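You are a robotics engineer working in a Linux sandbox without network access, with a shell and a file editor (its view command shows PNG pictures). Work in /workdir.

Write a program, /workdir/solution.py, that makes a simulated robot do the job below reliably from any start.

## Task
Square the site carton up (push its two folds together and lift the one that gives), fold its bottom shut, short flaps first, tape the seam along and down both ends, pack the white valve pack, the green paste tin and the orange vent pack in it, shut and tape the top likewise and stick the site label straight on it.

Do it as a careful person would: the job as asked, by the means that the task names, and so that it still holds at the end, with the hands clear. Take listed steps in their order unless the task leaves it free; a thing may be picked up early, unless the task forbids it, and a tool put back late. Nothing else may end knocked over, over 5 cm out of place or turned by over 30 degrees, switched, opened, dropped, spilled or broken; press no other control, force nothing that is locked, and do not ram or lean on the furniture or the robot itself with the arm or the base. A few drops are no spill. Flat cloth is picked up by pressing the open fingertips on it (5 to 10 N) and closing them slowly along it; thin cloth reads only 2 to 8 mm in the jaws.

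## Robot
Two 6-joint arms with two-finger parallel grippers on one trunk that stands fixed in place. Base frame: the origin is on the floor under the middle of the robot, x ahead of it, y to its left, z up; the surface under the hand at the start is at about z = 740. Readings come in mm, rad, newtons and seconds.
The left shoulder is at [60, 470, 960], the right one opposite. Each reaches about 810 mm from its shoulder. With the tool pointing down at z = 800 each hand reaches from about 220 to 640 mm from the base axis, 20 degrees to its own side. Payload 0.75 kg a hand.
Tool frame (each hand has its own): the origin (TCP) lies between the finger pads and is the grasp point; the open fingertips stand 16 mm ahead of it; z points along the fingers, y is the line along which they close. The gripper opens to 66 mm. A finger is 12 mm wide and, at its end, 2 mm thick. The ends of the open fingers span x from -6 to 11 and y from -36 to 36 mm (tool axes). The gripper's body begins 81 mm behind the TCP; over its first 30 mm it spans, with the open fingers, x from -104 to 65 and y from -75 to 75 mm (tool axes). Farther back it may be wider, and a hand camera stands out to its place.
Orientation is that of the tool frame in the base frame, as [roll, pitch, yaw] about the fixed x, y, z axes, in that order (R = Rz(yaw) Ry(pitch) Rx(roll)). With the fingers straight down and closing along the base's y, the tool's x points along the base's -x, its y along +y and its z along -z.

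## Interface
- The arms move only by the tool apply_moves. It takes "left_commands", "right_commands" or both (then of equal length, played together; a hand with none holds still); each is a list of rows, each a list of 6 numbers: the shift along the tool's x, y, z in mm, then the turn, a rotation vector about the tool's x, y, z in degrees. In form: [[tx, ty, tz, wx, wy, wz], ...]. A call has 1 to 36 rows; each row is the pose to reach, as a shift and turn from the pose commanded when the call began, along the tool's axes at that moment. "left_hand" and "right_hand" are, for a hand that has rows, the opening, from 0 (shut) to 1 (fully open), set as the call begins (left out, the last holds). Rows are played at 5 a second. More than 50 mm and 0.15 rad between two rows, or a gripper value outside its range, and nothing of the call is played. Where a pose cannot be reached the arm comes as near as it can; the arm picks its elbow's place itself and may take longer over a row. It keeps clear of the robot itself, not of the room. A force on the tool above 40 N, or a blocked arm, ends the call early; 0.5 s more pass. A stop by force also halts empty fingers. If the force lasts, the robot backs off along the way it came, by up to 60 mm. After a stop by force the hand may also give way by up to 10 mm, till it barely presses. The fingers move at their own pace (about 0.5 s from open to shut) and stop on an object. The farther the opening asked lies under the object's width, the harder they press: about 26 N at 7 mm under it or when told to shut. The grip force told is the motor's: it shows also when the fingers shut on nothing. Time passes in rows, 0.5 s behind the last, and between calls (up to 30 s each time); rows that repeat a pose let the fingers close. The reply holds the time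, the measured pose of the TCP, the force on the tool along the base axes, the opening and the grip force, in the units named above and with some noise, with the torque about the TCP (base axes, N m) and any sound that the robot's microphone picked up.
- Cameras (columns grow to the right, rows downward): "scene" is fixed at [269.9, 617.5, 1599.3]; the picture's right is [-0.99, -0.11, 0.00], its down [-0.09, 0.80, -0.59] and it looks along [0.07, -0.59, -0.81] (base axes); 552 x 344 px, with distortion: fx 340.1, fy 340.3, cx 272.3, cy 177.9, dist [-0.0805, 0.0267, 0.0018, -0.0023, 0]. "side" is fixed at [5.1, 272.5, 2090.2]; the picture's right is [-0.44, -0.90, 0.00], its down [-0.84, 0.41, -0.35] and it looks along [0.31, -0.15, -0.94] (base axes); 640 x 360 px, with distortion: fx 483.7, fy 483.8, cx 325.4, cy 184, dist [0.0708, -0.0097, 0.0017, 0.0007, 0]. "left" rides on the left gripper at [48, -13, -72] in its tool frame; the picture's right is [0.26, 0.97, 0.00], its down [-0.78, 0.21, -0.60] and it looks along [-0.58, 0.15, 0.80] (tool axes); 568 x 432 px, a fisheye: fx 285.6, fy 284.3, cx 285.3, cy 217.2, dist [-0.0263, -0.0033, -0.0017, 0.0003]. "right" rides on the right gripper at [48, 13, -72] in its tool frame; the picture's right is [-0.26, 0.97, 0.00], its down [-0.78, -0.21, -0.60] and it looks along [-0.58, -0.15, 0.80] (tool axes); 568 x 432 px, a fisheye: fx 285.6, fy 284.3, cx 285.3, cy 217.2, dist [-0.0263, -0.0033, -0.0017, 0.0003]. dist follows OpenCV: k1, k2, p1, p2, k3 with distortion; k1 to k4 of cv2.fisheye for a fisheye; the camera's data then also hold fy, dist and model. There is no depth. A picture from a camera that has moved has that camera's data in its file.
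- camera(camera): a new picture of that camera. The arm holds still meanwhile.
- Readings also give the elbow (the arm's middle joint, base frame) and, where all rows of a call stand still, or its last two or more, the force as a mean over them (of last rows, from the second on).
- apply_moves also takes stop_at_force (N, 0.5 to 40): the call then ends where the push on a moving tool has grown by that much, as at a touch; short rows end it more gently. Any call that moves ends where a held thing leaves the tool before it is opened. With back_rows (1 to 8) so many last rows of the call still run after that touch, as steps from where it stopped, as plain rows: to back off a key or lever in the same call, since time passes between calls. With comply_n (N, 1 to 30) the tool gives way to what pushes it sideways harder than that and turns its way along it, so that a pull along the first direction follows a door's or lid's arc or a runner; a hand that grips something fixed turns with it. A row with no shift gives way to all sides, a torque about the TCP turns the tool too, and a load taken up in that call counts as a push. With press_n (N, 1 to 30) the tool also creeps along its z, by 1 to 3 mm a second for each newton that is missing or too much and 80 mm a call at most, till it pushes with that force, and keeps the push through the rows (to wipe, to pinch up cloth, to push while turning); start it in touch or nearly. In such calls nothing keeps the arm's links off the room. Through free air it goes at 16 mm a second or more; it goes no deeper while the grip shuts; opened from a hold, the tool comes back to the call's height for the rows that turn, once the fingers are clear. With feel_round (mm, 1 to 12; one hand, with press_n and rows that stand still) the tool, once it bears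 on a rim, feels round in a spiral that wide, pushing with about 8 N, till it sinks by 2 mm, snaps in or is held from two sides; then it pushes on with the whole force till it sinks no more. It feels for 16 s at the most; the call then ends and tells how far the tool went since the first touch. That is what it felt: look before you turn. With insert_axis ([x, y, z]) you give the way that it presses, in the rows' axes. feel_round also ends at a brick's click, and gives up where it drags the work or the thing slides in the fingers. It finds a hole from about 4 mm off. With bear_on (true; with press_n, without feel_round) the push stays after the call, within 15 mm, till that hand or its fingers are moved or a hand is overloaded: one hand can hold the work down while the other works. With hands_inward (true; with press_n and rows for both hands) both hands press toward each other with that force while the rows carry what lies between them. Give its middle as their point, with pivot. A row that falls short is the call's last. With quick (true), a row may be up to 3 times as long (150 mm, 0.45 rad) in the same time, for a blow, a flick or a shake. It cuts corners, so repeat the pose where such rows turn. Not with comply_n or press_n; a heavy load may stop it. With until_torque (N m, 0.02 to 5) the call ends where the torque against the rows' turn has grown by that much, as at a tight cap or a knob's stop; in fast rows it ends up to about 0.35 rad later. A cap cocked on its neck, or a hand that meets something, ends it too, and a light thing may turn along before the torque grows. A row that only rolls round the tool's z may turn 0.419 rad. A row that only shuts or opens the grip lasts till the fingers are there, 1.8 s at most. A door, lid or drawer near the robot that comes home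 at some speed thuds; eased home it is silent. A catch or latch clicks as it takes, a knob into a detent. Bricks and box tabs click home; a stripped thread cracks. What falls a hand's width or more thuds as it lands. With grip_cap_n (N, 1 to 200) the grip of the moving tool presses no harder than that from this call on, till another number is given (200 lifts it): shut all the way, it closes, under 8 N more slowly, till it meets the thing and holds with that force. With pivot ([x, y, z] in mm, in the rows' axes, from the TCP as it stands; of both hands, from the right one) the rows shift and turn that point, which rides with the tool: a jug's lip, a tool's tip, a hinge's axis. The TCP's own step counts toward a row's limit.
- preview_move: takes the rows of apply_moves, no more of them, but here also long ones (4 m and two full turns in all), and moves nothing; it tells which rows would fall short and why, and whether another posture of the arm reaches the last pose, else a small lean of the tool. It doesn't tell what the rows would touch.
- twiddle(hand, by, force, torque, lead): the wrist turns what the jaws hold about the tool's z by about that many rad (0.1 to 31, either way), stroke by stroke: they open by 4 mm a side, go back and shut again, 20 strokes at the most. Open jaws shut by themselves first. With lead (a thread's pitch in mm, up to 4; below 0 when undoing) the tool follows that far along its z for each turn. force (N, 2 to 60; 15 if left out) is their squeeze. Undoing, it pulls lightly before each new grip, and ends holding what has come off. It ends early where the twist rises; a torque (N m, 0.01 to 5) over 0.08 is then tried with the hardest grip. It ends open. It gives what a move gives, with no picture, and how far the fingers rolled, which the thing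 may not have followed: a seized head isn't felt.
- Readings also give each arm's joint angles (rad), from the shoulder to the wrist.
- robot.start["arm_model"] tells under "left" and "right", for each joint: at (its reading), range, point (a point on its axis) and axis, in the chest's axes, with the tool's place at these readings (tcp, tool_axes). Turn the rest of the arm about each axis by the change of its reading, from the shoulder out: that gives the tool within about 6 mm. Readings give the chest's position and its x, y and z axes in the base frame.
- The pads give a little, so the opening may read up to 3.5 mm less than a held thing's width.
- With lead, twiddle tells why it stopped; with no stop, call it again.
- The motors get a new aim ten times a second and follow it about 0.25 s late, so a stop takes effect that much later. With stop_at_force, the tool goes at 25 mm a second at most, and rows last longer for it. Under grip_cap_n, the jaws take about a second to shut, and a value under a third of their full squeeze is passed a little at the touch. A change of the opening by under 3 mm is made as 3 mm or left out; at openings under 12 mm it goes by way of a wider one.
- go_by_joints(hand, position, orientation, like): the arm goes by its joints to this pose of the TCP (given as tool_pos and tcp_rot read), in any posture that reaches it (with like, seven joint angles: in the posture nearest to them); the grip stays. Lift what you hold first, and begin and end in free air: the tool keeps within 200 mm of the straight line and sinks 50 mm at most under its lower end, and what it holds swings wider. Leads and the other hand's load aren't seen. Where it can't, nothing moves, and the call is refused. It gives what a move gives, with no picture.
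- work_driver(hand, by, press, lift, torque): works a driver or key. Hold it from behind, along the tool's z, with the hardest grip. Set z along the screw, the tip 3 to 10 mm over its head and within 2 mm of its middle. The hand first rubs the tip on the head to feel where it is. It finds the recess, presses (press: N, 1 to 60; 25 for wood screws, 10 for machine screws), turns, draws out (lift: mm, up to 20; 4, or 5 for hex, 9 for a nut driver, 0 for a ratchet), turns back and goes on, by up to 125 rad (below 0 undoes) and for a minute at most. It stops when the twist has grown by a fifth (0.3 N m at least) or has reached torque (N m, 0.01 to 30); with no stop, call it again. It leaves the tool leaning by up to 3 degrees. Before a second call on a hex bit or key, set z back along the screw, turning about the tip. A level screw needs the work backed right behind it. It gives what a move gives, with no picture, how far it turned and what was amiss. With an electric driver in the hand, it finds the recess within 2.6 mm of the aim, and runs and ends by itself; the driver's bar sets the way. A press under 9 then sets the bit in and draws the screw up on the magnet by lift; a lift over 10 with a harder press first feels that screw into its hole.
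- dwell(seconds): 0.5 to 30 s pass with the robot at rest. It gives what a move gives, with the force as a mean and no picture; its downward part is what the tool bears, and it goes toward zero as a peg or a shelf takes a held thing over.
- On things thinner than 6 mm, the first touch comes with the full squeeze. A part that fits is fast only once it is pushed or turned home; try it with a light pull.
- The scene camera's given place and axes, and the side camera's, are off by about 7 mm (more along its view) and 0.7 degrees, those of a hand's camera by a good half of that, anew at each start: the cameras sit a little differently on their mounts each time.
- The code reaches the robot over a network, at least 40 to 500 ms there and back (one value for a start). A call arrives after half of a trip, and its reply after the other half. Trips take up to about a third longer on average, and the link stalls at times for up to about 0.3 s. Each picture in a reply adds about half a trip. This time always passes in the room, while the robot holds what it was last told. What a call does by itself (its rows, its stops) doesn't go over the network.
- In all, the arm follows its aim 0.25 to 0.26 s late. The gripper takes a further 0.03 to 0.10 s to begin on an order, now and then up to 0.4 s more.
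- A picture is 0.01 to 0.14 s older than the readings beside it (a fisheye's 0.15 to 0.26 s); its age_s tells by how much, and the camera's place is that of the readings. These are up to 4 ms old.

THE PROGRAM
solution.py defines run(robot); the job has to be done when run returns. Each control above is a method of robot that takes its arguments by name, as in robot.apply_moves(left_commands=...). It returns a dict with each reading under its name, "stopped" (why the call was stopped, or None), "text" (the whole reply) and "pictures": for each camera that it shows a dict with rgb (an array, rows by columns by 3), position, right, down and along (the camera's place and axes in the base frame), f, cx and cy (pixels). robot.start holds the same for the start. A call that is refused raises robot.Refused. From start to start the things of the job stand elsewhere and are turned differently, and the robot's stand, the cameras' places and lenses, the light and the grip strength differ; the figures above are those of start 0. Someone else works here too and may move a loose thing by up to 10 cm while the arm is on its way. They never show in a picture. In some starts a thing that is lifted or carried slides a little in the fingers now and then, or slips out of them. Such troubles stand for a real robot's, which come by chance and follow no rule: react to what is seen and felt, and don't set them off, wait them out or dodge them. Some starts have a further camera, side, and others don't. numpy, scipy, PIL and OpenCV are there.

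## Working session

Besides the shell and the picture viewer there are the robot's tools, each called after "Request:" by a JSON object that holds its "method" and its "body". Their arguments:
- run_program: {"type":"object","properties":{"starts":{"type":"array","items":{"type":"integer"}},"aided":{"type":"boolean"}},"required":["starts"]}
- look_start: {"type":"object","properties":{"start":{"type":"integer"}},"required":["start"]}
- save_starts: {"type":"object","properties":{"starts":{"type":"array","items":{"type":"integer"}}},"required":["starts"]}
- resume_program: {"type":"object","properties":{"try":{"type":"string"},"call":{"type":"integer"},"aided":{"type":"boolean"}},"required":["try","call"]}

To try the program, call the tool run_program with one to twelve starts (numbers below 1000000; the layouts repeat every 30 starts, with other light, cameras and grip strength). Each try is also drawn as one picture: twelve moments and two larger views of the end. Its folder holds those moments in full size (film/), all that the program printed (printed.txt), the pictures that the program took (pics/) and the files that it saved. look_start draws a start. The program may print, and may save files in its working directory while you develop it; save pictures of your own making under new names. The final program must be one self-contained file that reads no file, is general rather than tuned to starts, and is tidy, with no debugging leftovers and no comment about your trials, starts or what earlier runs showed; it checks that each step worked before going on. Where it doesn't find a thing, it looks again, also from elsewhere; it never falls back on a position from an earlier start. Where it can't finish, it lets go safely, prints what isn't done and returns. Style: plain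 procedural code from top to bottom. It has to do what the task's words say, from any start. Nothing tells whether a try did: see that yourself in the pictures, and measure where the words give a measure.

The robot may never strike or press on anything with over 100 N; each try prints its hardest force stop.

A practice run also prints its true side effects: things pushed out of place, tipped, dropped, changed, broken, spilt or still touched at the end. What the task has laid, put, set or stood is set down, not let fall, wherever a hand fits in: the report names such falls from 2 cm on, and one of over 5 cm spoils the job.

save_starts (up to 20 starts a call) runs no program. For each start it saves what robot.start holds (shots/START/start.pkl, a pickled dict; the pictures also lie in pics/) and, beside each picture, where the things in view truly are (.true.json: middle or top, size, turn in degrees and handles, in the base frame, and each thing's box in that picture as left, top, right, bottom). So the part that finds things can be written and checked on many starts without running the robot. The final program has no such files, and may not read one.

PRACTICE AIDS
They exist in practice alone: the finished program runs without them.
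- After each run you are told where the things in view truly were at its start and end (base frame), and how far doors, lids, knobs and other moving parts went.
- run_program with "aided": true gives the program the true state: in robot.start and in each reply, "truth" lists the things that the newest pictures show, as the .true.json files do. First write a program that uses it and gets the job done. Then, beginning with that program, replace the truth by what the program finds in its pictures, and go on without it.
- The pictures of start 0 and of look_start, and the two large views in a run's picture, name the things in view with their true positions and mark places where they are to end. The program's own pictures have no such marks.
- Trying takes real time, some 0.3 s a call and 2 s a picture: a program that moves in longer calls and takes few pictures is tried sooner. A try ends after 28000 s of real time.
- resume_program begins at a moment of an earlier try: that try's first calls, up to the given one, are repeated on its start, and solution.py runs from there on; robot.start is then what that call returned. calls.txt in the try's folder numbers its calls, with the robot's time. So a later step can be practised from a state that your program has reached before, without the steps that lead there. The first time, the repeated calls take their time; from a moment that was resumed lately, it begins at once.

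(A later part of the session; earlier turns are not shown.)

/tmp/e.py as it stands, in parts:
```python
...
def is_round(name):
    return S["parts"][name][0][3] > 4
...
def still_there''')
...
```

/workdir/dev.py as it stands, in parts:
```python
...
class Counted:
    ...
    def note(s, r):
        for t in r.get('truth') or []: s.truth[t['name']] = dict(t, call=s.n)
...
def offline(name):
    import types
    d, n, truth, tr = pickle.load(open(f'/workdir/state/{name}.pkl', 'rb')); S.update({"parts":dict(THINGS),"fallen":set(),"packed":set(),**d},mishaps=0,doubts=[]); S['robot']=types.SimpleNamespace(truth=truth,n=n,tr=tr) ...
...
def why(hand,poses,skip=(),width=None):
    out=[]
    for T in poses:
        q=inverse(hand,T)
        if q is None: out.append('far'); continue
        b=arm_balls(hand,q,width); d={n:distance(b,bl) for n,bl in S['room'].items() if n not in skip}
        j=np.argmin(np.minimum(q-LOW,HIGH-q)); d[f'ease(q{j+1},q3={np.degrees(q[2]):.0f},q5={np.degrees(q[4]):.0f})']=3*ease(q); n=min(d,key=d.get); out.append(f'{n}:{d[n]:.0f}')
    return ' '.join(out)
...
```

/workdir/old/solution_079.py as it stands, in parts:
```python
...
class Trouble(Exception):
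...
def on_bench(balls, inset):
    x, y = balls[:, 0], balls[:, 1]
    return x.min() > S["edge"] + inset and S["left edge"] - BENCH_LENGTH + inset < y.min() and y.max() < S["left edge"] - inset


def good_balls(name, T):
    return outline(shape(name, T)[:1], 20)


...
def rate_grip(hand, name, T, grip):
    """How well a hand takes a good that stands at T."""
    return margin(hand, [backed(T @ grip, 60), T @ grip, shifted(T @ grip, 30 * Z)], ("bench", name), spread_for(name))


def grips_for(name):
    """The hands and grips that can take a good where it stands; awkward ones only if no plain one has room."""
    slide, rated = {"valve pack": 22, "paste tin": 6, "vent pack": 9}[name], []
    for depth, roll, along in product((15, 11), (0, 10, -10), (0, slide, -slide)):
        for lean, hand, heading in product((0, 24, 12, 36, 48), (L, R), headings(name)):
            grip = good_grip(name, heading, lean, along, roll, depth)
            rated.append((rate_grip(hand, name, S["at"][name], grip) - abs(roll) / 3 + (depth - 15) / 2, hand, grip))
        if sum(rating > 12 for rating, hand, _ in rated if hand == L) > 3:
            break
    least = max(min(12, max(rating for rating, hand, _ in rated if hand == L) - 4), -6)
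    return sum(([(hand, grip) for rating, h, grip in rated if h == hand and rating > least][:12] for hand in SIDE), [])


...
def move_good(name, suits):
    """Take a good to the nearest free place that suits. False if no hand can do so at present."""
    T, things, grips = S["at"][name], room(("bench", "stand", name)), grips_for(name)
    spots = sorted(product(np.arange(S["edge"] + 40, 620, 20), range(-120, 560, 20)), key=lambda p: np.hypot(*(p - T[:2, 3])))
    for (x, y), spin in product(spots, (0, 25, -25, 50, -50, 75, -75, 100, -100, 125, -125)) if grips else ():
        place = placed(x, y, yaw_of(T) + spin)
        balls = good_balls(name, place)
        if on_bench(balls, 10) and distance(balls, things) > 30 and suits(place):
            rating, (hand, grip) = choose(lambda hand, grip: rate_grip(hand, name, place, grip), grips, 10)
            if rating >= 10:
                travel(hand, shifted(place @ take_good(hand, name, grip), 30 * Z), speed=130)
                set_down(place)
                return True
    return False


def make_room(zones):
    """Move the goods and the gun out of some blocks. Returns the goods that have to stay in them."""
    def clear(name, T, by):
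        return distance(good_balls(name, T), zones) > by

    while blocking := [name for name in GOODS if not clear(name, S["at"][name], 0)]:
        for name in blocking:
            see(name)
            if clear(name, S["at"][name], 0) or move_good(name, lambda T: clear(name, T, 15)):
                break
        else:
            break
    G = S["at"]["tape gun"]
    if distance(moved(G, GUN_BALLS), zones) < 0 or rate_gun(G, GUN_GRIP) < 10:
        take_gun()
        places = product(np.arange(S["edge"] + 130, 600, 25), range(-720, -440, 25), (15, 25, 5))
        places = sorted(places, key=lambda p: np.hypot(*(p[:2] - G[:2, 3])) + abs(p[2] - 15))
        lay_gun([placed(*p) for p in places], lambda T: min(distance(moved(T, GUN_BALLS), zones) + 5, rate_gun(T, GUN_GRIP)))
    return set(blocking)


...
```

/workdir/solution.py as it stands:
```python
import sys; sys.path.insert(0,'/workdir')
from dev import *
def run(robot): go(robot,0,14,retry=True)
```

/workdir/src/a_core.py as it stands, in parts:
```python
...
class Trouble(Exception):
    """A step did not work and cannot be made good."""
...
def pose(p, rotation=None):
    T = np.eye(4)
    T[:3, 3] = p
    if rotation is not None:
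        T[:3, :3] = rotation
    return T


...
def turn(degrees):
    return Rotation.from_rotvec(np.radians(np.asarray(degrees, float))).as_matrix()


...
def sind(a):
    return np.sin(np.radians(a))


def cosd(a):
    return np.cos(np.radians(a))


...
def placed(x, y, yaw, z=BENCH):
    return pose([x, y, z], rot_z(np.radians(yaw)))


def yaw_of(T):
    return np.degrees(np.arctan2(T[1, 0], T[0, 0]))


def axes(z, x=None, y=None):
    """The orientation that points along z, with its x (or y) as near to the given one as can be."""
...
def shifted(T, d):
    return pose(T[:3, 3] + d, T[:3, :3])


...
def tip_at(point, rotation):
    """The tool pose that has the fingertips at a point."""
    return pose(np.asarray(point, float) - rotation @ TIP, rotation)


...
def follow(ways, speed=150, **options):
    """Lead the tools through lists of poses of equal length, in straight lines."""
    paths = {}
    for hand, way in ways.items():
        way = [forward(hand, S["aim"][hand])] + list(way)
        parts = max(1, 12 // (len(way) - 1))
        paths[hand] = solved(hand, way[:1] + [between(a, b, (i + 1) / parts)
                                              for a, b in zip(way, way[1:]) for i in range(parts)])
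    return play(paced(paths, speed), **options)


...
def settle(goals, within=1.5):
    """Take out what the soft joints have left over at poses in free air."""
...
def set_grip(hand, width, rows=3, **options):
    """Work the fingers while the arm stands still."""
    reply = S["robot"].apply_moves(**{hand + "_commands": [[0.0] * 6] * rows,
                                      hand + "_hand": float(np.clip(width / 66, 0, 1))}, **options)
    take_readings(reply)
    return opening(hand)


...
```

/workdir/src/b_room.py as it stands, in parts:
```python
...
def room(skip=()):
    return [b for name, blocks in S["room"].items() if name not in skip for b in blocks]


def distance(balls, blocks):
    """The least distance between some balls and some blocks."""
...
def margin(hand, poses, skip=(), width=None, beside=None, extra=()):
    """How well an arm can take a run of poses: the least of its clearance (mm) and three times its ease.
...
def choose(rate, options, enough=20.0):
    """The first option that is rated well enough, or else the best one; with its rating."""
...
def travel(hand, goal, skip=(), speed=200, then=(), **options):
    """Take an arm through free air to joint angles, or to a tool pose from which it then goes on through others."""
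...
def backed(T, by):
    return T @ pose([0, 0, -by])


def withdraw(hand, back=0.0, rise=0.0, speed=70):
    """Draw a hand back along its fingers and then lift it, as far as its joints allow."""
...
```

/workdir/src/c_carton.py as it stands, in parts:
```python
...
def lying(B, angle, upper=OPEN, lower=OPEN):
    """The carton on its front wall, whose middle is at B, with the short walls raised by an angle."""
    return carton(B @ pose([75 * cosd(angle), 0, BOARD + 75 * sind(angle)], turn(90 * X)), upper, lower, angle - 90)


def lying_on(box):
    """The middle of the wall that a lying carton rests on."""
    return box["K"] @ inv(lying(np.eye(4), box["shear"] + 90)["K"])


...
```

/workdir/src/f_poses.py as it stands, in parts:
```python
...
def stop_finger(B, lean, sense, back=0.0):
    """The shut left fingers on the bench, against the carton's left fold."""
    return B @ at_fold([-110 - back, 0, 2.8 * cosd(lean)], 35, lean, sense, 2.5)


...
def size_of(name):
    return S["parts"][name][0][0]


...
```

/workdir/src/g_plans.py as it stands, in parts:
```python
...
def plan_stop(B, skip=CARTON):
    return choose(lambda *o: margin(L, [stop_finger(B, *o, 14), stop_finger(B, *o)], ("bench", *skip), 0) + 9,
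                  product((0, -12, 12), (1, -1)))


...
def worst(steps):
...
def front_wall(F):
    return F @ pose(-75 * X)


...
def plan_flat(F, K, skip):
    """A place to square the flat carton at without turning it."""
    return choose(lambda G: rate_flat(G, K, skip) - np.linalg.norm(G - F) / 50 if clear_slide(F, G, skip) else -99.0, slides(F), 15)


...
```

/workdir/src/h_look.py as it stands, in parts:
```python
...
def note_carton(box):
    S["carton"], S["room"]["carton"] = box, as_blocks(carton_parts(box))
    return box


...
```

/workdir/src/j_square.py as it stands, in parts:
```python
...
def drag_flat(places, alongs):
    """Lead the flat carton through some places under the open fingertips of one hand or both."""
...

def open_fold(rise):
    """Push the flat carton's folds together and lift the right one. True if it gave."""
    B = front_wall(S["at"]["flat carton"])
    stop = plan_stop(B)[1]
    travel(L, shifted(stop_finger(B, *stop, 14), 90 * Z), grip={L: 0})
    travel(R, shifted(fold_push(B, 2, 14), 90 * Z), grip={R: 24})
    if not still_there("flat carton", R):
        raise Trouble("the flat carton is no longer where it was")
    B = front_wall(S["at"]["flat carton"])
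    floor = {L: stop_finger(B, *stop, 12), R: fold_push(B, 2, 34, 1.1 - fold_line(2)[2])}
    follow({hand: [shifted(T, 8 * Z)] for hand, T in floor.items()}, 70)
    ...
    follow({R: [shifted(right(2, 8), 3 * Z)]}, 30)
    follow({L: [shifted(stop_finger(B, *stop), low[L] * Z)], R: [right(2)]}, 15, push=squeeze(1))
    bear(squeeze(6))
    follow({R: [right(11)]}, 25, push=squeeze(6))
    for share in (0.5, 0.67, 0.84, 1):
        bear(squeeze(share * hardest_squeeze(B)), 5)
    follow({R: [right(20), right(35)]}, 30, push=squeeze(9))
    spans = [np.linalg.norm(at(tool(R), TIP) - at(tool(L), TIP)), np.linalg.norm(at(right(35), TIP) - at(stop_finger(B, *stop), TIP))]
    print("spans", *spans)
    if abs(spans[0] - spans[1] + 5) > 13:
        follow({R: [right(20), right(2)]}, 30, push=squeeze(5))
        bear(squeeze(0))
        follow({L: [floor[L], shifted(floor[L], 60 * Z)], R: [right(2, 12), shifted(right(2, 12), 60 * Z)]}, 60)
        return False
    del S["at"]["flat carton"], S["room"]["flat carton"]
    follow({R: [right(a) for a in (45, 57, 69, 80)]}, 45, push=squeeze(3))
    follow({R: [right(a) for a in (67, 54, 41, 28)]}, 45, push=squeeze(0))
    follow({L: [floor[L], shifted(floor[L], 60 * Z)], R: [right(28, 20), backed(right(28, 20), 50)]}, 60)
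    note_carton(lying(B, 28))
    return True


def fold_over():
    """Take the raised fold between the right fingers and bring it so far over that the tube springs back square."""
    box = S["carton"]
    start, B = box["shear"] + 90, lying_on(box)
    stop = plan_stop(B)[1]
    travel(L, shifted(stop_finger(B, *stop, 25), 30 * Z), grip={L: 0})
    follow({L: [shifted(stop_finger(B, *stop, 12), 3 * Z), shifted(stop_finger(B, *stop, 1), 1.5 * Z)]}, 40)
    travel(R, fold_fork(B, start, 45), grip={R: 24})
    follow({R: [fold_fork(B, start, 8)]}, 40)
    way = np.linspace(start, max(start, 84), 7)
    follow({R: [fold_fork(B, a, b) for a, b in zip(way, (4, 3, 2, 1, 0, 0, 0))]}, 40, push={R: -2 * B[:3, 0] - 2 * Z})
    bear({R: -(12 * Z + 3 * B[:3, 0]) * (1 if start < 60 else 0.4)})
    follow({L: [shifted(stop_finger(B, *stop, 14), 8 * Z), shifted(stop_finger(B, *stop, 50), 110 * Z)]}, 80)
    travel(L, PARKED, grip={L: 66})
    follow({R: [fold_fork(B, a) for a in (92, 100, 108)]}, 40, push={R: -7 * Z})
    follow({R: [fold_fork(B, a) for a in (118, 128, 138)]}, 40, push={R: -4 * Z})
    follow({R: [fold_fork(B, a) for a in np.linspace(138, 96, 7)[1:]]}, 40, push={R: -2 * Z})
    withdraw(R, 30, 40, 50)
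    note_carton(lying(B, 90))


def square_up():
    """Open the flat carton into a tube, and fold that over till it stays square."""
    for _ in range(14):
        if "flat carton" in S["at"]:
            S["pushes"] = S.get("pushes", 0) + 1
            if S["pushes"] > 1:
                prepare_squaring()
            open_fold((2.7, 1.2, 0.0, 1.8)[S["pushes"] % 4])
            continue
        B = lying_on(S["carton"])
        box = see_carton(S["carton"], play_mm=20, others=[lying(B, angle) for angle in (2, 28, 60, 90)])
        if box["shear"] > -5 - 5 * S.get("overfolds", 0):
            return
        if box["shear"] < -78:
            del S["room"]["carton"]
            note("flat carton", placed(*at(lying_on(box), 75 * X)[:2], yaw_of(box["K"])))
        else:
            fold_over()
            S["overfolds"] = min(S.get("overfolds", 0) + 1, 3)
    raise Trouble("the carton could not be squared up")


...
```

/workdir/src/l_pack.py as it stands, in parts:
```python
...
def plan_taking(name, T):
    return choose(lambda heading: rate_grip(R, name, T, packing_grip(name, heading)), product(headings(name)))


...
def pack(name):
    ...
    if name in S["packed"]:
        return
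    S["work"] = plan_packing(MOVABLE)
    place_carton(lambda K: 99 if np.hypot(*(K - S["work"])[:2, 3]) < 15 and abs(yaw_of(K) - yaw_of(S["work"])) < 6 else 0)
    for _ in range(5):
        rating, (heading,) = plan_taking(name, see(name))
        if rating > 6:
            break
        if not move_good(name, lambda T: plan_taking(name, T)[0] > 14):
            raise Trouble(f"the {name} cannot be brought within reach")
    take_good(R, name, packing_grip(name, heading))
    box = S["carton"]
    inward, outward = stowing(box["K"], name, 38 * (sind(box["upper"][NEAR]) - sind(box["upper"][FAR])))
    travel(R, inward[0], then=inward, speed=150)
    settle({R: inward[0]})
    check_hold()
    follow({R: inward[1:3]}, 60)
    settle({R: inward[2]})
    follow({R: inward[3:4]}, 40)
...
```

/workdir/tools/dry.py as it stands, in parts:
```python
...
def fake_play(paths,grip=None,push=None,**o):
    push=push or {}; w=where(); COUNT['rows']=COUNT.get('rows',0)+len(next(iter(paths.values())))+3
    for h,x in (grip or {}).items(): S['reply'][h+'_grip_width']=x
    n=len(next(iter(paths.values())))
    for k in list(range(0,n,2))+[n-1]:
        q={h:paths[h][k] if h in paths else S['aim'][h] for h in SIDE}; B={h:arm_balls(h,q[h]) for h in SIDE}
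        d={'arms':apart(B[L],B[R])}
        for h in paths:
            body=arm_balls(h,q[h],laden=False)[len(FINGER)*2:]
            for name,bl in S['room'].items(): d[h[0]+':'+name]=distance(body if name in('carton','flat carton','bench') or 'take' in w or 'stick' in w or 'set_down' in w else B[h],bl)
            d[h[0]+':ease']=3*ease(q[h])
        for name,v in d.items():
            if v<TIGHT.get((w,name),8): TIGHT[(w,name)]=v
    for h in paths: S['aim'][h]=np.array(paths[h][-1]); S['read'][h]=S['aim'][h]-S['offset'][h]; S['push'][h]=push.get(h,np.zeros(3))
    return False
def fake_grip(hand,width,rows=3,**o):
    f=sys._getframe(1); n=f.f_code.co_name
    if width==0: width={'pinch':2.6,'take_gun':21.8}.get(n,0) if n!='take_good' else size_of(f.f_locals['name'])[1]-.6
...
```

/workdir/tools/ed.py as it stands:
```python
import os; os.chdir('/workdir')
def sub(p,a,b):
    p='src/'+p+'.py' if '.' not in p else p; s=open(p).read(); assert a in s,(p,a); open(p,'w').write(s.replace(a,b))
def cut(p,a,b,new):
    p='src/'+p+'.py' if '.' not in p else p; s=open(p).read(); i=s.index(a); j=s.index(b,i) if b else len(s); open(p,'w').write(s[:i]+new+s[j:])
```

```bash
cd /workdir && python3 - <<'E'
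import sys; sys.path.insert(0,'tools')
from ed import *
sub('j_square','''    travel(L, shifted(stop_finger(B, *stop, 25), 30 * Z), grip={L: 0})
    follow({L: [shifted(stop_finger(B, *stop, 12), 3 * Z), shifted(stop_finger(B, *stop, 1), 1.5 * Z)]}, 40)
''','''    beside = stop_finger(B, *stop, 14)
    travel(L, shifted(beside, 70 * Z), grip={L: 0})
    follow({L: [shifted(beside, 3 * Z), shifted(stop_finger(B, *stop, 1), 1.5 * Z)]}, 40)
''')
sub('j_square','follow({L: [shifted(stop_finger(B, *stop, 14), 8 * Z), shifted(stop_finger(B, *stop, 50), 110 * Z)]}, 80)','follow({L: [shifted(beside, 8 * Z), shifted(beside, 110 * Z)]}, 70)')
sub('j_square','''    for hand, way in ways.items():
        travel(hand, shifted(way[0], 110 * Z), then=way * (len(ways) == 1), grip={hand: 66 if len(ways) == 1 else 58})
    if not still_there("flat carton", R):
''','''    flat = "flat carton" in S["at"]
    for hand, way in ways.items():
        travel(hand, shifted(way[0], (110 if flat else 180) * Z), then=way * (len(ways) == 1),
               grip={hand: 66 if len(ways) == 1 else 58})
    if flat and not still_there("flat carton", R):
''')
sub('j_square','''def open_fold(rise):
    """Push the flat carton's folds together and lift the right one. True if it gave."""
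''','''def note_opened():
    """The carton is flat no longer: it has sprung half open."""
    del S["room"]["flat carton"]
    note_carton(lying(front_wall(S["at"].pop("flat carton")), 28))


def open_fold(rise):
    """Push the flat carton's folds together and lift the right one; let go again if it does not give."""
''')
sub('j_square','''    print("spans", *spans)
''','')
sub('j_square','''        return False
    del S["at"]["flat carton"], S["room"]["flat carton"]
''','''        return
    note_opened()
''')
sub('j_square','''    note_carton(lying(B, 28))
    return True
''','')
sub('j_square','''        if box["shear"] < -78:
            del S["room"]["carton"]
            note("flat carton", placed(*at(lying_on(box), 75 * X)[:2], yaw_of(box["K"])))
        else:
''','''        F = placed(*at(lying_on(box), 75 * X)[:2], yaw_of(box["K"]))
        if box["shear"] < -78:
            del S["room"]["carton"], S["carton"]
            note("flat carton", F)
        elif plan_stop(lying_on(box))[0] < 4:
            drag_flat([F, *plan_flat(F, S["work"], CARTON)[1]], {R: (0, 40, 80)})
            note_opened()
        else:
''')
sub('i_goods','''def grips_for(name):
    """The hands and grips that can take a good where it stands; awkward ones only if no plain one has room."""''','''def grips_for(name, T):
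    """The hands and grips that can take a good at T; awkward ones only if no plain one has room."""''')
sub('i_goods','rate_grip(hand, name, S["at"][name], grip) - abs(roll)','rate_grip(hand, name, T, grip) - abs(roll)')
sub('i_goods','''    T, things, grips = S["at"][name], room(("bench", "stand", name)), grips_for(name)
''','''    T, things = S["at"][name], room(("bench", "stand", name))
    grips = grips_for(name, T)
''')
sub('i_goods','''def make_room(zones):''','''def shove_good(name):
    """Push a good that stands too tight to be gripped out into the open, with shut fingers. False if that cannot be done."""
    T, things = S["at"][name], room(("bench", "stand", name))
    keep = min(4, distance(good_balls(name, T), things) - 2)

    def pushing(side, by, heading, lean, spin):
        way = T[:3, :3] @ turn(side * Z) @ X
        start = tip_at(T[:3, 3] - (size_of(name)[side // 90 % 2] / 2 + 24) * way + 12 * Z,
                       turn(heading * Z) @ axes([sind(lean), 0, -cosd(lean)], x=-X) @ turn(spin * Z))
        return [backed(start, 70), start, shifted(start, (by + 18) * way), shifted(start, by * way)]

    def rate(hand, *option):
        poses = pushing(*option)
        return worst((lambda: margin(hand, poses[:2], ("bench",), 0), lambda: margin(hand, poses[1:], ("bench", name), 0)))

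    for by, side in product((30, 55, 80, 110), range(0, 360, 30 if is_round(name) else 90)):
        places = [T @ pose(d * turn(side * Z) @ X) for d in np.linspace(0, by, 7)]
        swept = np.vstack([good_balls(name, place) for place in places])
        if on_bench(swept, 0) and distance(swept, things) > keep:
            rating, (hand, *option) = choose(rate, product(SIDE, [side], [by], range(-90, 91, 30), (20, 35, 48), (0, 90, -90)), 7)
            if rating > 1 and any(rate_grip(h, name, places[-1], grip) > 10 for h, grip in grips_for(name, places[-1])):
                poses = pushing(*option)
                travel(hand, poses[0], then=poses, grip={hand: 0})
                settle({hand: poses[0]})
                follow({hand: poses[1:]}, 30)
                note(name, places[-1])
                withdraw(hand, 70, 40)
                set_grip(hand, 66, 1)
                return True
    return False


def make_room(zones):''')
sub('i_goods','''            if clear(name, S["at"][name], 0) or move_good(name, lambda T: clear(name, T, 15)):
                break
        else:
            break
''','''            if clear(name, S["at"][name], 0) or move_good(name, lambda T: clear(name, T, 15)):
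                break
        else:
            if not any(shove_good(name) for name in blocking if not grips_for(name, S["at"][name])):
                break
''')
sub('l_pack','''        if not move_good(name, lambda T: plan_taking(name, T)[0] > 14):
            raise Trouble(f"the {name} cannot be brought within reach")
''','''        if not (move_good(name, lambda T: plan_taking(name, T)[0] > 14) or shove_good(name)):
            raise Trouble(f"the {name} cannot be brought within reach")
''')
E
grep -n "grips_for" src/*.py tools/*.py | cut -c1-120; cat tools/dry.py | head -60
cat > /tmp/t.py <<'E'
import sys,time; sys.path.insert(0,'/workdir')
from dev import *
import dev
T=offline('s17_9'); print(S['at']['vent pack'][:3,3], yaw_of(S['at']['vent pack']), len(grips_for('vent pack',S['at']['vent pack'])))
def tr(hand,P,then=(),**k):
    print(hand,[p[:3,3].round() for p in then], then[0][:3,2].round(2), why(hand,then,('bench','vent pack'),0)); raise SystemExit
dev.travel=tr
t=time.time()
try: print(shove_good('vent pack'))
finally: print(time.time()-t)
E
python3 /tmp/t.py
```

```text
src/i_goods.py:26:def grips_for(name, T):
src/i_goods.py:88:    grips = grips_for(name, T)
src/i_goods.py:122:            if rating > 1 and any(rate_grip(h, name, places[-1], grip) > 10 for h, grip in grips_for(
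src/i_goods.py:145:            if not any(shove_good(name) for name in blocking if not grips_for(name, S["at"][name])):
"""dry run without physics: perfect world, logs the tightest clearances per step"""
import sys; sys.path.insert(0,'/workdir')
import dev
from dev import *
G=vars(dev); TIGHT={}; COUNT={}
def fake_play(paths,grip=None,push=None,**o):
    push=push or {}; w=where(); COUNT['rows']=COUNT.get('rows',0)+len(next(iter(paths.values())))+3
    for h,x in (grip or {}).items(): S['reply'][h+'_grip_width']=x
    n=len(next(iter(paths.values())))
    for k in list(range(0,n,2))+[n-1]:
        q={h:paths[h][k] if h in paths else S['aim'][h] for h in SIDE}; B={h:arm_balls(h,q[h]) for h in SIDE}
        d={'arms':apart(B[L],B[R])}
        for h in paths:
            body=arm_balls(h,q[h],laden=False)[len(FINGER)*2:]
            for name,bl in S['room'].items(): d[h[0]+':'+name]=distance(body if name in('carton','flat carton','bench') or 'take' in w or 'stick' in w or 'set_down' in w else B[h],bl)
            d[h[0]+':ease']=3*ease(q[h])
        for name,v in d.items():
            if v<TIGHT.get((w,name),8): TIGHT[(w,name)]=v
    for h in paths: S['aim'][h]=np.array(paths[h][-1]); S['read'][h]=S['aim'][h]-S['offset'][h]; S['push'][h]=push.get(h,np.zeros(3))
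    return False
def fake_grip(hand,width,rows=3,**o):
    f=sys._getframe(1); n=f.f_code.co_name
    if width==0: width={'pinch':2.6,'take_gun':21.8}.get(n,0) if n!='take_good' else size_of(f.f_locals['name'])[1]-.6
    S['reply'][hand+'_grip_width']=width; return width
def fake_look(hand): COUNT['pics']=COUNT.get('pics',0)+1; return dict(name=hand)
def fake_find(name,*a): return True
G.update(play=fake_play,set_grip=fake_grip,look=fake_look,find=fake_find,fit=lambda shape,guess,*a,**k:(np.array(guess,float),.9,0),print=lambda *a:None)
for k,v in dict(swing_flaps=lambda b,v:b,tape_laid=lambda *a:True,seen_inside=lambda *a:True,see_label=lambda *a:np.zeros(3),label_in_hand=lambda *a:True).items(): G[k]=v
first=int(os.environ.get('FIRST',1)); last=int(os.environ.get('LAST',99))
for n in map(int,sys.argv[1:]) if sys.argv[1:] else range(30):
    S.clear(); surveyed(n); TIGHT.clear(); COUNT.clear(); out=[]; t00=time.time()
    if first>1: S.update(pickle.load(open(f'/tmp/dry{n}_{first}.pkl','rb')))
    for k in range(first,min(last+1,len(STEPS))):
        t0=time.time(); r0=COUNT.get('rows',0)
        try: STEPS[k][1]()
        except Exception as e:
            out.append(f'\n   FAILED {k} {e!r} '+' < '.join(f'{f.name}:{f.lineno}' for f in traceback.extract_tb(e.__traceback__)[::-1])); break
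        out.append(f"{k}:{(COUNT.get('rows',0)-r0)/5:.0f}/{time.time()-t0:.0f}")
        pickle.dump({k:v for k,v in S.items() if k!='robot'},open(f'/tmp/dry{n}_{k+1}.pkl','wb'))
    print(n,'pics',COUNT.get('pics'),' '.join(out)); t=[f'{w} {x} {v:.0f}' for (w,x),v in TIGHT.items() if v<float(os.environ.get('BELOW',4)) and not(x[2:]=='carton' and w.split('/')[-1] in('fold_short','carry_carton','pack','square_up'))]
    if t: print('    ','; '.join(t),flush=True)
[517.3 115.5 740. ] -88.62721283234596 0
left [array([472.,  61., 824.]), array([512.,  61., 767.]), array([510., 134., 767.]), array([511., 116., 767.])] [ 0.6  0.  -0.8] feeder:42 feeder:19 feeder:20 feeder:20
0.6779000759124756
```

```bash
cd /workdir && python3 - <<'E'
import sys; sys.path.insert(0,'tools')
from ed import *
sub('i_goods','''    while blocking := [name for name in GOODS if not clear(name, S["at"][name], 0)]:
''','''    for _ in range(9):
        blocking = [name for name in GOODS if not clear(name, S["at"][name], 0)]
''')
E
timeout 500 python tools/dry.py 17 18 29 | cut -c1-400; cat solution.py | tail -1
```

```text
17 pics 88 1:105/2 2:88/0 3:33/0 4:129/1 5:137/1 6:55/2 7:93/1 8:70/2 9:64/1 10:154/1 11:139/1 
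   FAILED 12 KeyError('rgb') tones:15 < stains:42 < stick_label:70 < <module>:35
     move_good/take_good l:feeder 3
18 pics 85 1:82/2 2:93/0 3:33/0 4:129/1 5:139/1 6:55/2 7:104/2 8:76/2 9:71/0 10:153/1 11:138/1 
   FAILED 12 KeyError('rgb') tones:15 < stains:42 < stick_label:70 < <module>:35
     square_up/open_fold r:tape gun 4; move_good/take_good l:feeder 1
29 pics 85 1:80/3 2:90/0 3:34/0 4:129/1 5:137/1 6:55/2 7:101/1 8:83/6 9:72/1 10:155/1 11:137/1 
   FAILED 12 KeyError('rgb') tones:15 < stains:42 < stick_label:70 < <module>:35
def run(robot): go(robot,0,14,retry=True)
```

Request:
{"method": "run_program", "body": {"starts": [17,18,20,21,22,23,24,25,26,27,28,29], "aided": true}}

```text
start 17: the program ran to its end; ended at 344 s after 166 calls; force stops 4, the hardest at 52 N; side effects: none; picture: runs/081_start17/film.png
truly, at the start (base frame, mm): white valve pack middle [378.0, 62.0, 759.0], turned 140.0 degrees; site carton inside top [420.0, -125.0, 818.0], turned -90.0 degrees; green paste tin middle [420.0, 254.0, 758.0], turned -157.0 degrees; orange vent pack middle [485.0, 51.0, 756.0], turned 91.0 degrees; site label middle [580.0, 100.0, 815.0], turned -90.0 degrees; site carton left bottom flap middle [380.0, -90.0, 748.0], turned to 0.0 degrees (shut 90.0, open 0.0); site carton front bottom flap middle [376.0, -125.0, 742.0], turned to 0.0 degrees (shut 90.0, open 0.0); site carton left wall middle [465.0, -90.0, 748.0], turned to 2.0 degrees (shut 90.0, open 0.0); site carton back bottom flap middle [376.0, -275.0, 751.0], turned to 0.0 degrees (shut 90.0, open 0.0); site carton right bottom flap middle [380.0, -310.0, 744.0], turned to -0.0 degrees (shut 90.0, open 0.0); site carton back wall middle [465.0, -275.0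, 751.0], turned to 178.0 degrees (shut 90.0, open 0.0); site carton left top flap middle [550.0, -90.0, 748.0], turned to 0.0 degrees (shut 90.0, open 0.0); site carton front top flap middle [554.0, -125.0, 742.0], turned to 0.0 degrees (shut 90.0, open 0.0); site carton right wall middle [465.0, -310.0, 744.0], turned to 2.0 degrees (shut 90.0, open 0.0); site carton back top flap middle [554.0, -275.0, 751.0], turned to 0.0 degrees (shut 90.0, open 0.0); site carton right top flap middle [550.0, -310.0, 744.0], turned to -0.0 degrees (shut 90.0, open 0.0)
truly, at the end (base frame, mm): site carton middle [465.0, -125.0, 742.0], turned -90.0 degrees; white valve pack middle [335.0, 198.0, 759.0], turned 89.0 degrees; site carton inside top [420.0, -125.0, 818.0], turned -90.0 degrees; green paste tin middle [420.0, 254.0, 758.0], turned -157.0 degrees; orange vent pack middle [485.0, 51.0, 756.0], turned 91.0 degrees; site label middle [583.0, 97.0, 815.0], turned -88.0 degrees; blue tape gun middle [469.0, -531.0, 769.0], turned 10.0 degrees; site carton right bottom flap middle [380.0, -310.0, 744.0], turned to -0.0 degrees (shut 90.0, open 0.0); site carton right wall middle [465.0, -310.0, 744.0], turned to 2.0 degrees (shut 90.0, open 0.0); site carton back bottom flap middle [376.0, -275.0, 751.0], turned to 0.0 degrees (shut 90.0, open 0.0); site carton back wall middle [465.0, -275.0, 751.0], turned to 178.0 degrees (shut 90.0, open 0.0)
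truly, parts that move: site carton left bottom flap turns from 90 (shut) to 0 (open) degrees: 0 at the start, 0 to 0 on the way, 0 at the end; site carton front bottom flap turns from 90 (shut) to 0 (open) degrees: 0 at the start, 0 to 0 on the way, 0 at the end; site carton left wall turns from 90 (shut) to 0 (open) degrees: 2 at the start, 2 to 2 on the way, 2 at the end; site carton back bottom flap turns from 90 (shut) to 0 (open) degrees: 0 at the start, 0 to 0 on the way, 0 at the end; site carton right bottom flap turns from 90 (shut) to 0 (open) degrees: -0 at the start, -0 to -0 on the way, -0 at the end; site carton back wall turns from 90 (shut) to 0 (open) degrees: 178 at the start, 178 to 178 on the way, 178 at the end; site carton left top flap turns from 90 (shut) to 0 (open) degrees: 0 at the start, 0 to 0 on the way, 0 at the end; site carton front top flap turns from 90 (shut) to 0 (open) degrees: 0 at the start, 0 to 0 on the way, 0 at the end

start 18: the program ran to its end; ended at 1711 s after 846 calls; force stops 0; side effects: none; picture: runs/081_start18/film.png
truly, at the start (base frame, mm): white valve pack middle [387.0, 284.0, 759.0], turned 30.0 degrees; site carton inside top [418.0, -71.0, 818.0], turned -84.0 degrees; green paste tin middle [644.0, 158.0, 758.0], turned 81.0 degrees; orange vent pack middle [287.0, 13.0, 756.0], turned 73.0 degrees; site label middle [484.0, 141.0, 815.0], turned -95.0 degrees; label feeder middle [510.0, 139.0, 777.0], turned -95.0 degrees; site carton front bottom flap middle [374.0, -75.0, 742.0], turned to 0.0 degrees (shut 90.0, open 0.0); site carton left bottom flap middle [375.0, -40.0, 748.0], turned to 0.0 degrees (shut 90.0, open 0.0); site carton back bottom flap middle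 [389.0, -224.0, 751.0], turned to 0.0 degrees (shut 90.0, open 0.0); site carton right bottom flap middle [396.0, -259.0, 744.0], turned to -0.0 degrees (shut 90.0, open 0.0); site carton left wall middle [459.0, -32.0, 748.0], turned to 2.0 degrees (shut 90.0, open 0.0); site carton back wall middle [477.0, -216.0, 751.0], turned to 178.0 degrees (shut 90.0, open 0.0); site carton right wall middle [481.0, -251.0, 744.0], turned to 2.0 degrees (shut 90.0, open 0.0); site carton left top flap middle [544.0, -23.0, 748.0], turned to 0.0 degrees (shut 90.0, open 0.0); site carton front top flap middle [551.0, -58.0, 742.0], turned to 0.0 degrees (shut 90.0, open 0.0); site carton back top flap middle [566.0, -207.0, 751.0], turned to 0.0 degrees (shut 90.0, open 0.0)
truly, at the end (base frame, mm): site carton middle [464.0, -95.0, 792.0], turned -42.0 degrees; white valve pack middle [370.0, -96.0, 766.0], turned 52.0 degrees; green paste tin middle [484.0, -175.0, 765.0], turned 113.0 degrees; orange vent pack middle [426.0, -130.0, 759.0], turned 51.0 degrees; site label middle [429.0, -124.0, 845.0], turned -132.0 degrees; blue tape gun middle [442.0, -437.0, 769.0], turned 16.0 degrees; site carton right top flap middle [466.0, -201.0, 839.0], turned to 89.9 degrees (shut 90.0, open 0.0); site carton back top flap middle [385.0, -180.0, 843.0], turned to 90.1 degrees (shut 90.0, open 0.0); site carton back wall middle [360.0, -208.0, 792.0], turned to 89.7 degrees (shut 90.0, open 0.0)
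truly, parts that move: site carton front bottom flap turns from 90 (shut) to 0 (open) degrees: 0 at the start, -3.9 to 90.3 on the way, 90 at the end; site carton left bottom flap turns from 90 (shut) to 0 (open) degrees: 0 at the start, -0.1 to 137.8 on the way, 89.7 at the end; site carton back bottom flap turns from 90 (shut) to 0 (open) degrees: 0 at the start, 0 to 90.3 on the way, 90 at the end; site carton right bottom flap turns from 90 (shut) to 0 (open) degrees: -0 at the start, -0 to 131.6 on the way, 89.7 at the end; site carton left wall turns from 90 (shut) to 0 (open) degrees: 2 at the start, 2 to 135 on the way, 90.3 at the end; site carton back wall turns from 90 (shut) to 0 (open) degrees: 178 at the start, 45 to 178 on the way, 89.7 at the end; site carton right wall turns from 90 (shut) to 0 (open) degrees: 2 at the start, 2 to 135 on the way, 90.3 at the end; site carton left top flap turns from 90 (shut) to 0 (open) degrees: 0 at the start, 0 to 125.5 on the way, 89.9 at the end

start 20: the program ran to its end; ended at 1800 s after 911 calls; force stops 0; side effects: none; picture: runs/081_start20/film.png
truly, at the start (base frame, mm): site carton middle [484.0, -257.0, 742.0], turned -97.0 degrees; white valve pack middle [382.0, -42.0, 759.0], turned 40.0 degrees; site carton inside top [439.0, -252.0, 818.0], turned -97.0 degrees; green paste tin middle [369.0, 67.0, 758.0], turned -107.0 degrees; orange vent pack middle [554.0, 189.0, 756.0], turned 105.0 degrees; site label middle [522.0, 50.0, 815.0], turned -97.0 degrees; site carton back bottom flap middle [378.0, -395.0, 751.0], turned to 0.0 degrees (shut 90.0, open 0.0); site carton back wall middle [466.0, -406.0, 751.0], turned to 178.0 degrees (shut 90.0, open 0.0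); site carton front bottom flap middle [396.0, -246.0, 742.0], turned to 0.0 degrees (shut 90.0, open 0.0); site carton left bottom flap middle [404.0, -212.0, 748.0], turned to 0.0 degrees (shut 90.0, open 0.0); site carton back top flap middle [554.0, -416.0, 751.0], turned to 0.0 degrees (shut 90.0, open 0.0); site carton left wall middle [488.0, -222.0, 748.0], turned to 2.0 degrees (shut 90.0, open 0.0); site carton front top flap middle [572.0, -267.0, 742.0], turned to 0.0 degrees (shut 90.0, open 0.0); site carton left top flap middle [572.0, -232.0, 748.0], turned to 0.0 degrees (shut 90.0, open 0.0); blue tape gun middle [490.0, -645.0, 769.0], turned 1.0 degrees; carton leaflet middle [762.0, -281.0, 873.0], turned -95.0 degrees
truly, at the end (base frame, mm): site carton middle [475.0, -97.0, 792.0], turned -42.0 degrees; white valve pack middle [388.0, -100.0, 766.0], turned 48.0 degrees; site carton inside top [424.0, -154.0, 748.0], turned -42.0 degrees; green paste tin middle [496.0, -176.0, 765.0], turned -70.0 degrees; orange vent pack middle [439.0, -136.0, 759.0], turned -133.0 degrees; site label middle [445.0, -128.0, 845.0], turned -132.0 degrees; blue tape gun middle [490.0, -644.0, 769.0], turned 0.0 degrees; site carton back top flap middle [397.0, -182.0, 843.0], turned to 90.2 degrees (shut 90.0, open 0.0); site carton right top flap middle [478.0, -202.0, 839.0], turned to 90.0 degrees (shut 90.0, open 0.0); site carton back wall middle [371.0, -210.0, 792.0], turned to 89.5 degrees (shut 90.0, open 0.0)
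truly, parts that move: site carton back bottom flap turns from 90 (shut) to 0 (open) degrees: 0 at the start, -1.8 to 90.3 on the way, 90 at the end; site carton back wall turns from 90 (shut) to 0 (open) degrees: 178 at the start, 45 to 178 on the way, 89.5 at the end; site carton front bottom flap turns from 90 (shut) to 0 (open) degrees: 0 at the start, -4.5 to 90.3 on the way, 90 at the end; site carton left bottom flap turns from 90 (shut) to 0 (open) degrees: 0 at the start, -0.5 to 129.7 on the way, 89.7 at the end; site carton back top flap turns from 90 (shut) to 0 (open) degrees: 0 at the start, -1.7 to 90.3 on the way, 90.2 at the end; site carton left wall turns from 90 (shut) to 0 (open) degrees: 2 at the start, 2 to 135 on the way, 90.5 at the end; site carton front top flap turns from 90 (shut) to 0 (open) degrees: 0 at the start, -0.4 to 90.3 on the way, 90.3 at the end; site carton left top flap turns from 90 (shut) to 0 (open) degrees: 0 at the start, 0 to 127.6 on the way, 90 at the end

start 21: the program ran to its end; ended at 1939 s after 926 calls; force stops 1, the hardest at 54 N; side effects: none; picture: runs/081_start21/film.png
truly, at the start (base frame, mm): white valve pack middle [362.0, 57.0, 759.0], turned -162.0 degrees; site carton inside top [525.0, -214.0, 818.0], turned -90.0 degrees; green paste tin middle [528.0, 188.0, 758.0], turned 128.0 degrees; orange vent pack middle [380.0, -46.0, 756.0], turned -35.0 degrees; site label middle [482.0, 15.0, 815.0], turned -89.0 degrees; label feeder middle [508.0, 16.0, 777.0], turned -89.0 degrees; site carton left bottom flap middle [485.0, -179.0, 748.0], turned to 0.0 degrees (shut 90.0, open 0.0); site carton front bottom flap middle [481.0, -214.0, 742.0], turned to 0.0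 degrees (shut 90.0, open 0.0); site carton back bottom flap middle [482.0, -364.0, 751.0], turned to 0.0 degrees (shut 90.0, open 0.0); site carton left wall middle [570.0, -179.0, 748.0], turned to 2.0 degrees (shut 90.0, open 0.0); site carton back wall middle [571.0, -364.0, 751.0], turned to 178.0 degrees (shut 90.0, open 0.0); site carton left top flap middle [655.0, -178.0, 748.0], turned to 0.0 degrees (shut 90.0, open 0.0); site carton front top flap middle [659.0, -213.0, 742.0], turned to 0.0 degrees (shut 90.0, open 0.0); site carton back top flap middle [660.0, -363.0, 751.0], turned to 0.0 degrees (shut 90.0, open 0.0)
truly, at the end (base frame, mm): site carton middle [483.0, -107.0, 792.0], turned -35.0 degrees; white valve pack middle [392.0, -123.0, 766.0], turned -124.0 degrees; site carton inside top [438.0, -170.0, 748.0], turned -35.0 degrees; green paste tin middle [513.0, -185.0, 765.0], turned 160.0 degrees; site label middle [452.0, -142.0, 845.0], turned -125.0 degrees; blue tape gun middle [543.0, -636.0, 769.0], turned 20.0 degrees; site carton back top flap middle [415.0, -200.0, 843.0], turned to 90.2 degrees (shut 90.0, open 0.0); site carton back wall middle [393.0, -232.0, 792.0], turned to 89.4 degrees (shut 90.0, open 0.0); site carton right top flap middle [498.0, -211.0, 839.0], turned to 90.0 degrees (shut 90.0, open 0.0)
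truly, parts that move: site carton left bottom flap turns from 90 (shut) to 0 (open) degrees: 0 at the start, 0 to 139.2 on the way, 89.7 at the end; site carton front bottom flap turns from 90 (shut) to 0 (open) degrees: 0 at the start, -4.6 to 90.3 on the way, 90 at the end; site carton back bottom flap turns from 90 (shut) to 0 (open) degrees: 0 at the start, -0.1 to 90.3 on the way, 90 at the end; site carton left wall turns from 90 (shut) to 0 (open) degrees: 2 at the start, 2 to 135 on the way, 90.6 at the end; site carton back wall turns from 90 (shut) to 0 (open) degrees: 178 at the start, 45 to 178 on the way, 89.4 at the end; site carton left top flap turns from 90 (shut) to 0 (open) degrees: 0 at the start, 0 to 127.3 on the way, 90 at the end; site carton front top flap turns from 90 (shut) to 0 (open) degrees: 0 at the start, -0.3 to 90.3 on the way, 90.3 at the end; site carton back top flap turns from 90 (shut) to 0 (open) degrees: 0 at the start, -1 to 90.3 on the way, 90.2 at the end

start 22: the program ran to its end; ended at 1803 s after 908 calls; force stops 0; side effects: none; picture: runs/081_start22/film.png
truly, at the start (base frame, mm): site carton middle [465.0, -11.0, 742.0], turned -86.0 degrees; white valve pack middle [388.0, 268.0, 759.0], turned -6.0 degrees; site carton inside top [421.0, -14.0, 818.0], turned -86.0 degrees; green paste tin middle [329.0, 186.0, 758.0], turned 117.0 degrees; orange vent pack middle [463.0, 163.0, 756.0], turned 26.0 degrees; site label middle [613.0, 232.0, 815.0], turned -64.0 degrees; site carton left bottom flap middle [378.0, 18.0, 748.0], turned to 0.0 degrees (shut 90.0, open 0.0); site carton front bottom flap middle [377.0, -17.0, 742.0], turned to 0.0 degrees (shut 90.0, open 0.0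); site carton back bottom flap middle [387.0, -166.0, 751.0], turned to 0.0 degrees (shut 90.0, open 0.0); site carton left wall middle [463.0, 24.0, 748.0], turned to 2.0 degrees (shut 90.0, open 0.0); site carton back wall middle [475.0, -161.0, 751.0], turned to 178.0 degrees (shut 90.0, open 0.0); site carton left top flap middle [548.0, 30.0, 748.0], turned to 0.0 degrees (shut 90.0, open 0.0); site carton front top flap middle [554.0, -5.0, 742.0], turned to 0.0 degrees (shut 90.0, open 0.0); label feeder middle [637.0, 244.0, 777.0], turned -64.0 degrees; site carton back top flap middle [564.0, -155.0, 751.0], turned to 0.0 degrees (shut 90.0, open 0.0)
truly, at the end (base frame, mm): site carton middle [470.0, -97.0, 792.0], turned -42.0 degrees; white valve pack middle [382.0, -104.0, 766.0], turned 52.0 degrees; site carton inside top [420.0, -155.0, 748.0], turned -42.0 degrees; green paste tin middle [491.0, -174.0, 765.0], turned 106.0 degrees; orange vent pack middle [436.0, -137.0, 759.0], turned 48.0 degrees; site label middle [441.0, -129.0, 845.0], turned -131.0 degrees; blue tape gun middle [507.0, -386.0, 769.0], turned 26.0 degrees; site carton back top flap middle [394.0, -183.0, 843.0], turned to 90.1 degrees (shut 90.0, open 0.0); site carton right top flap middle [475.0, -203.0, 839.0], turned to 90.0 degrees (shut 90.0, open 0.0); site carton back wall middle [368.0, -212.0, 792.0], turned to 89.9 degrees (shut 90.0, open 0.0)
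truly, parts that move: site carton left bottom flap turns from 90 (shut) to 0 (open) degrees: 0 at the start, 0 to 136.4 on the way, 89.7 at the end; site carton front bottom flap turns from 90 (shut) to 0 (open) degrees: 0 at the start, -6.2 to 90.3 on the way, 90 at the end; site carton back bottom flap turns from 90 (shut) to 0 (open) degrees: 0 at the start, -0.3 to 90.3 on the way, 90 at the end; site carton left wall turns from 90 (shut) to 0 (open) degrees: 2 at the start, 2 to 135 on the way, 90.1 at the end; site carton back wall turns from 90 (shut) to 0 (open) degrees: 178 at the start, 45 to 178 on the way, 89.9 at the end; site carton left top flap turns from 90 (shut) to 0 (open) degrees: 0 at the start, 0 to 126.8 on the way, 90 at the end; site carton front top flap turns from 90 (shut) to 0 (open) degrees: 0 at the start, -0.2 to 90.3 on the way, 90.3 at the end; site carton back top flap turns from 90 (shut) to 0 (open) degrees: 0 at the start, -2.4 to 90.3 on the way, 90.1 at the end

start 23: the program ran to its end; ended at 1724 s after 878 calls; force stops 0; side effects: none; picture: runs/081_start23/film.png
truly, at the start (base frame, mm): white valve pack middle [561.0, 268.0, 759.0], turned 19.0 degrees; site carton inside top [412.0, -151.0, 818.0], turned -92.0 degrees; green paste tin middle [420.0, 130.0, 758.0], turned -18.0 degrees; orange vent pack middle [533.0, 134.0, 756.0], turned 98.0 degrees; site label middle [634.0, 101.0, 815.0], turned -100.0 degrees; site carton left bottom flap middle [373.0, -115.0, 748.0], turned to 0.0 degrees (shut 90.0, open 0.0); site carton front bottom flap middle [368.0, -150.0, 742.0], turned to 0.0 degrees (shut 90.0, open 0.0); site carton left wall middle [458.0, -118.0, 748.0], turned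 to 2.0 degrees (shut 90.0, open 0.0); site carton back bottom flap middle [363.0, -300.0, 751.0], turned to 0.0 degrees (shut 90.0, open 0.0); site carton back wall middle [451.0, -303.0, 751.0], turned to 178.0 degrees (shut 90.0, open 0.0); site carton left top flap middle [542.0, -121.0, 748.0], turned to 0.0 degrees (shut 90.0, open 0.0); site carton front top flap middle [545.0, -156.0, 742.0], turned to 0.0 degrees (shut 90.0, open 0.0); site carton back top flap middle [540.0, -306.0, 751.0], turned to 0.0 degrees (shut 90.0, open 0.0)
truly, at the end (base frame, mm): site carton middle [517.0, -80.0, 792.0], turned -32.0 degrees; white valve pack middle [434.0, -96.0, 766.0], turned 59.0 degrees; site carton inside top [476.0, -145.0, 748.0], turned -32.0 degrees; green paste tin middle [553.0, -154.0, 765.0], turned -22.0 degrees; orange vent pack middle [490.0, -125.0, 759.0], turned -122.0 degrees; site label middle [492.0, -120.0, 845.0], turned -122.0 degrees; blue tape gun middle [553.0, -532.0, 769.0], turned -18.0 degrees; site carton back top flap middle [455.0, -178.0, 843.0], turned to 90.1 degrees (shut 90.0, open 0.0); site carton back wall middle [435.0, -210.0, 792.0], turned to 89.8 degrees (shut 90.0, open 0.0)
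truly, parts that move: site carton left bottom flap turns from 90 (shut) to 0 (open) degrees: 0 at the start, 0 to 138.3 on the way, 89.7 at the end; site carton front bottom flap turns from 90 (shut) to 0 (open) degrees: 0 at the start, -5.1 to 90.3 on the way, 90 at the end; site carton left wall turns from 90 (shut) to 0 (open) degrees: 2 at the start, 2 to 135 on the way, 90.2 at the end; site carton back bottom flap turns from 90 (shut) to 0 (open) degrees: 0 at the start, -1.2 to 90.3 on the way, 90 at the end; site carton back wall turns from 90 (shut) to 0 (open) degrees: 178 at the start, 45 to 178 on the way, 89.8 at the end; site carton left top flap turns from 90 (shut) to 0 (open) degrees: 0 at the start, 0 to 124.2 on the way, 90 at the end; site carton front top flap turns from 90 (shut) to 0 (open) degrees: 0 at the start, -1.4 to 90.3 on the way, 90.3 at the end; site carton back top flap turns from 90 (shut) to 0 (open) degrees: 0 at the start, -0.8 to 90.3 on the way, 90.1 at the end

start 24: the program ran to its end; ended at 1809 s after 903 calls; force stops 1, the hardest at 40 N; side effects: none; picture: runs/081_start24/film.png
truly, at the start (base frame, mm): site carton middle [411.0, -74.0, 742.0], turned -96.0 degrees; white valve pack middle [345.0, 132.0, 759.0], turned 132.0 degrees; site carton inside top [367.0, -70.0, 818.0], turned -96.0 degrees; green paste tin middle [542.0, 369.0, 758.0], turned 95.0 degrees; orange vent pack middle [465.0, 160.0, 756.0], turned -108.0 degrees; site label middle [619.0, 102.0, 815.0], turned -71.0 degrees; site carton left wall middle [415.0, -40.0, 748.0], turned to 2.0 degrees (shut 90.0, open 0.0); site carton back wall middle [397.0, -224.0, 751.0], turned to 178.0 degrees (shut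 90.0, open 0.0); site carton front bottom flap middle [323.0, -66.0, 742.0], turned to 0.0 degrees (shut 90.0, open 0.0); site carton left bottom flap middle [330.0, -31.0, 748.0], turned to 0.0 degrees (shut 90.0, open 0.0); site carton back bottom flap middle [309.0, -215.0, 751.0], turned to 0.0 degrees (shut 90.0, open 0.0); site carton front top flap middle [500.0, -83.0, 742.0], turned to 0.0 degrees (shut 90.0, open 0.0); site carton left top flap middle [499.0, -48.0, 748.0], turned to 0.0 degrees (shut 90.0, open 0.0); site carton back top flap middle [485.0, -232.0, 751.0], turned to 0.0 degrees (shut 90.0, open 0.0); label feeder middle [644.0, 110.0, 777.0], turned -71.0 degrees; blue tape gun middle [533.0, -461.0, 769.0], turned 20.0 degrees
truly, at the end (base frame, mm): site carton middle [468.0, -100.0, 792.0], turned -41.0 degrees; white valve pack middle [375.0, -101.0, 766.0], turned -129.0 degrees; green paste tin middle [488.0, -174.0, 765.0], turned 81.0 degrees; orange vent pack middle [431.0, -135.0, 759.0], turned -128.0 degrees; site label middle [437.0, -130.0, 845.0], turned -131.0 degrees; blue tape gun middle [532.0, -461.0, 769.0], turned 20.0 degrees; site carton back top flap middle [390.0, -185.0, 843.0], turned to 90.1 degrees (shut 90.0, open 0.0); site carton right top flap middle [472.0, -205.0, 839.0], turned to 90.0 degrees (shut 90.0, open 0.0); site carton back wall middle [365.0, -214.0, 792.0], turned to 89.3 degrees (shut 90.0, open 0.0)
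truly, parts that move: site carton left wall turns from 90 (shut) to 0 (open) degrees: 2 at the start, 2 to 135 on the way, 90.7 at the end; site carton back wall turns from 90 (shut) to 0 (open) degrees: 178 at the start, 45 to 178 on the way, 89.3 at the end; site carton front bottom flap turns from 90 (shut) to 0 (open) degrees: 0 at the start, -5.5 to 90.3 on the way, 90 at the end; site carton left bottom flap turns from 90 (shut) to 0 (open) degrees: 0 at the start, -0.2 to 140.3 on the way, 89.7 at the end; site carton back bottom flap turns from 90 (shut) to 0 (open) degrees: 0 at the start, -0.6 to 90.3 on the way, 90 at the end; site carton front top flap turns from 90 (shut) to 0 (open) degrees: 0 at the start, -2.7 to 90.3 on the way, 90.3 at the end; site carton left top flap turns from 90 (shut) to 0 (open) degrees: 0 at the start, -0.1 to 128.4 on the way, 90 at the end; site carton back top flap turns from 90 (shut) to 0 (open) degrees: 0 at the start, -1.3 to 90.3 on the way, 90.1 at the end

start 25: the program ran to its end; ended at 1903 s after 945 calls; force stops 0; side effects: none; picture: runs/081_start25/film.png
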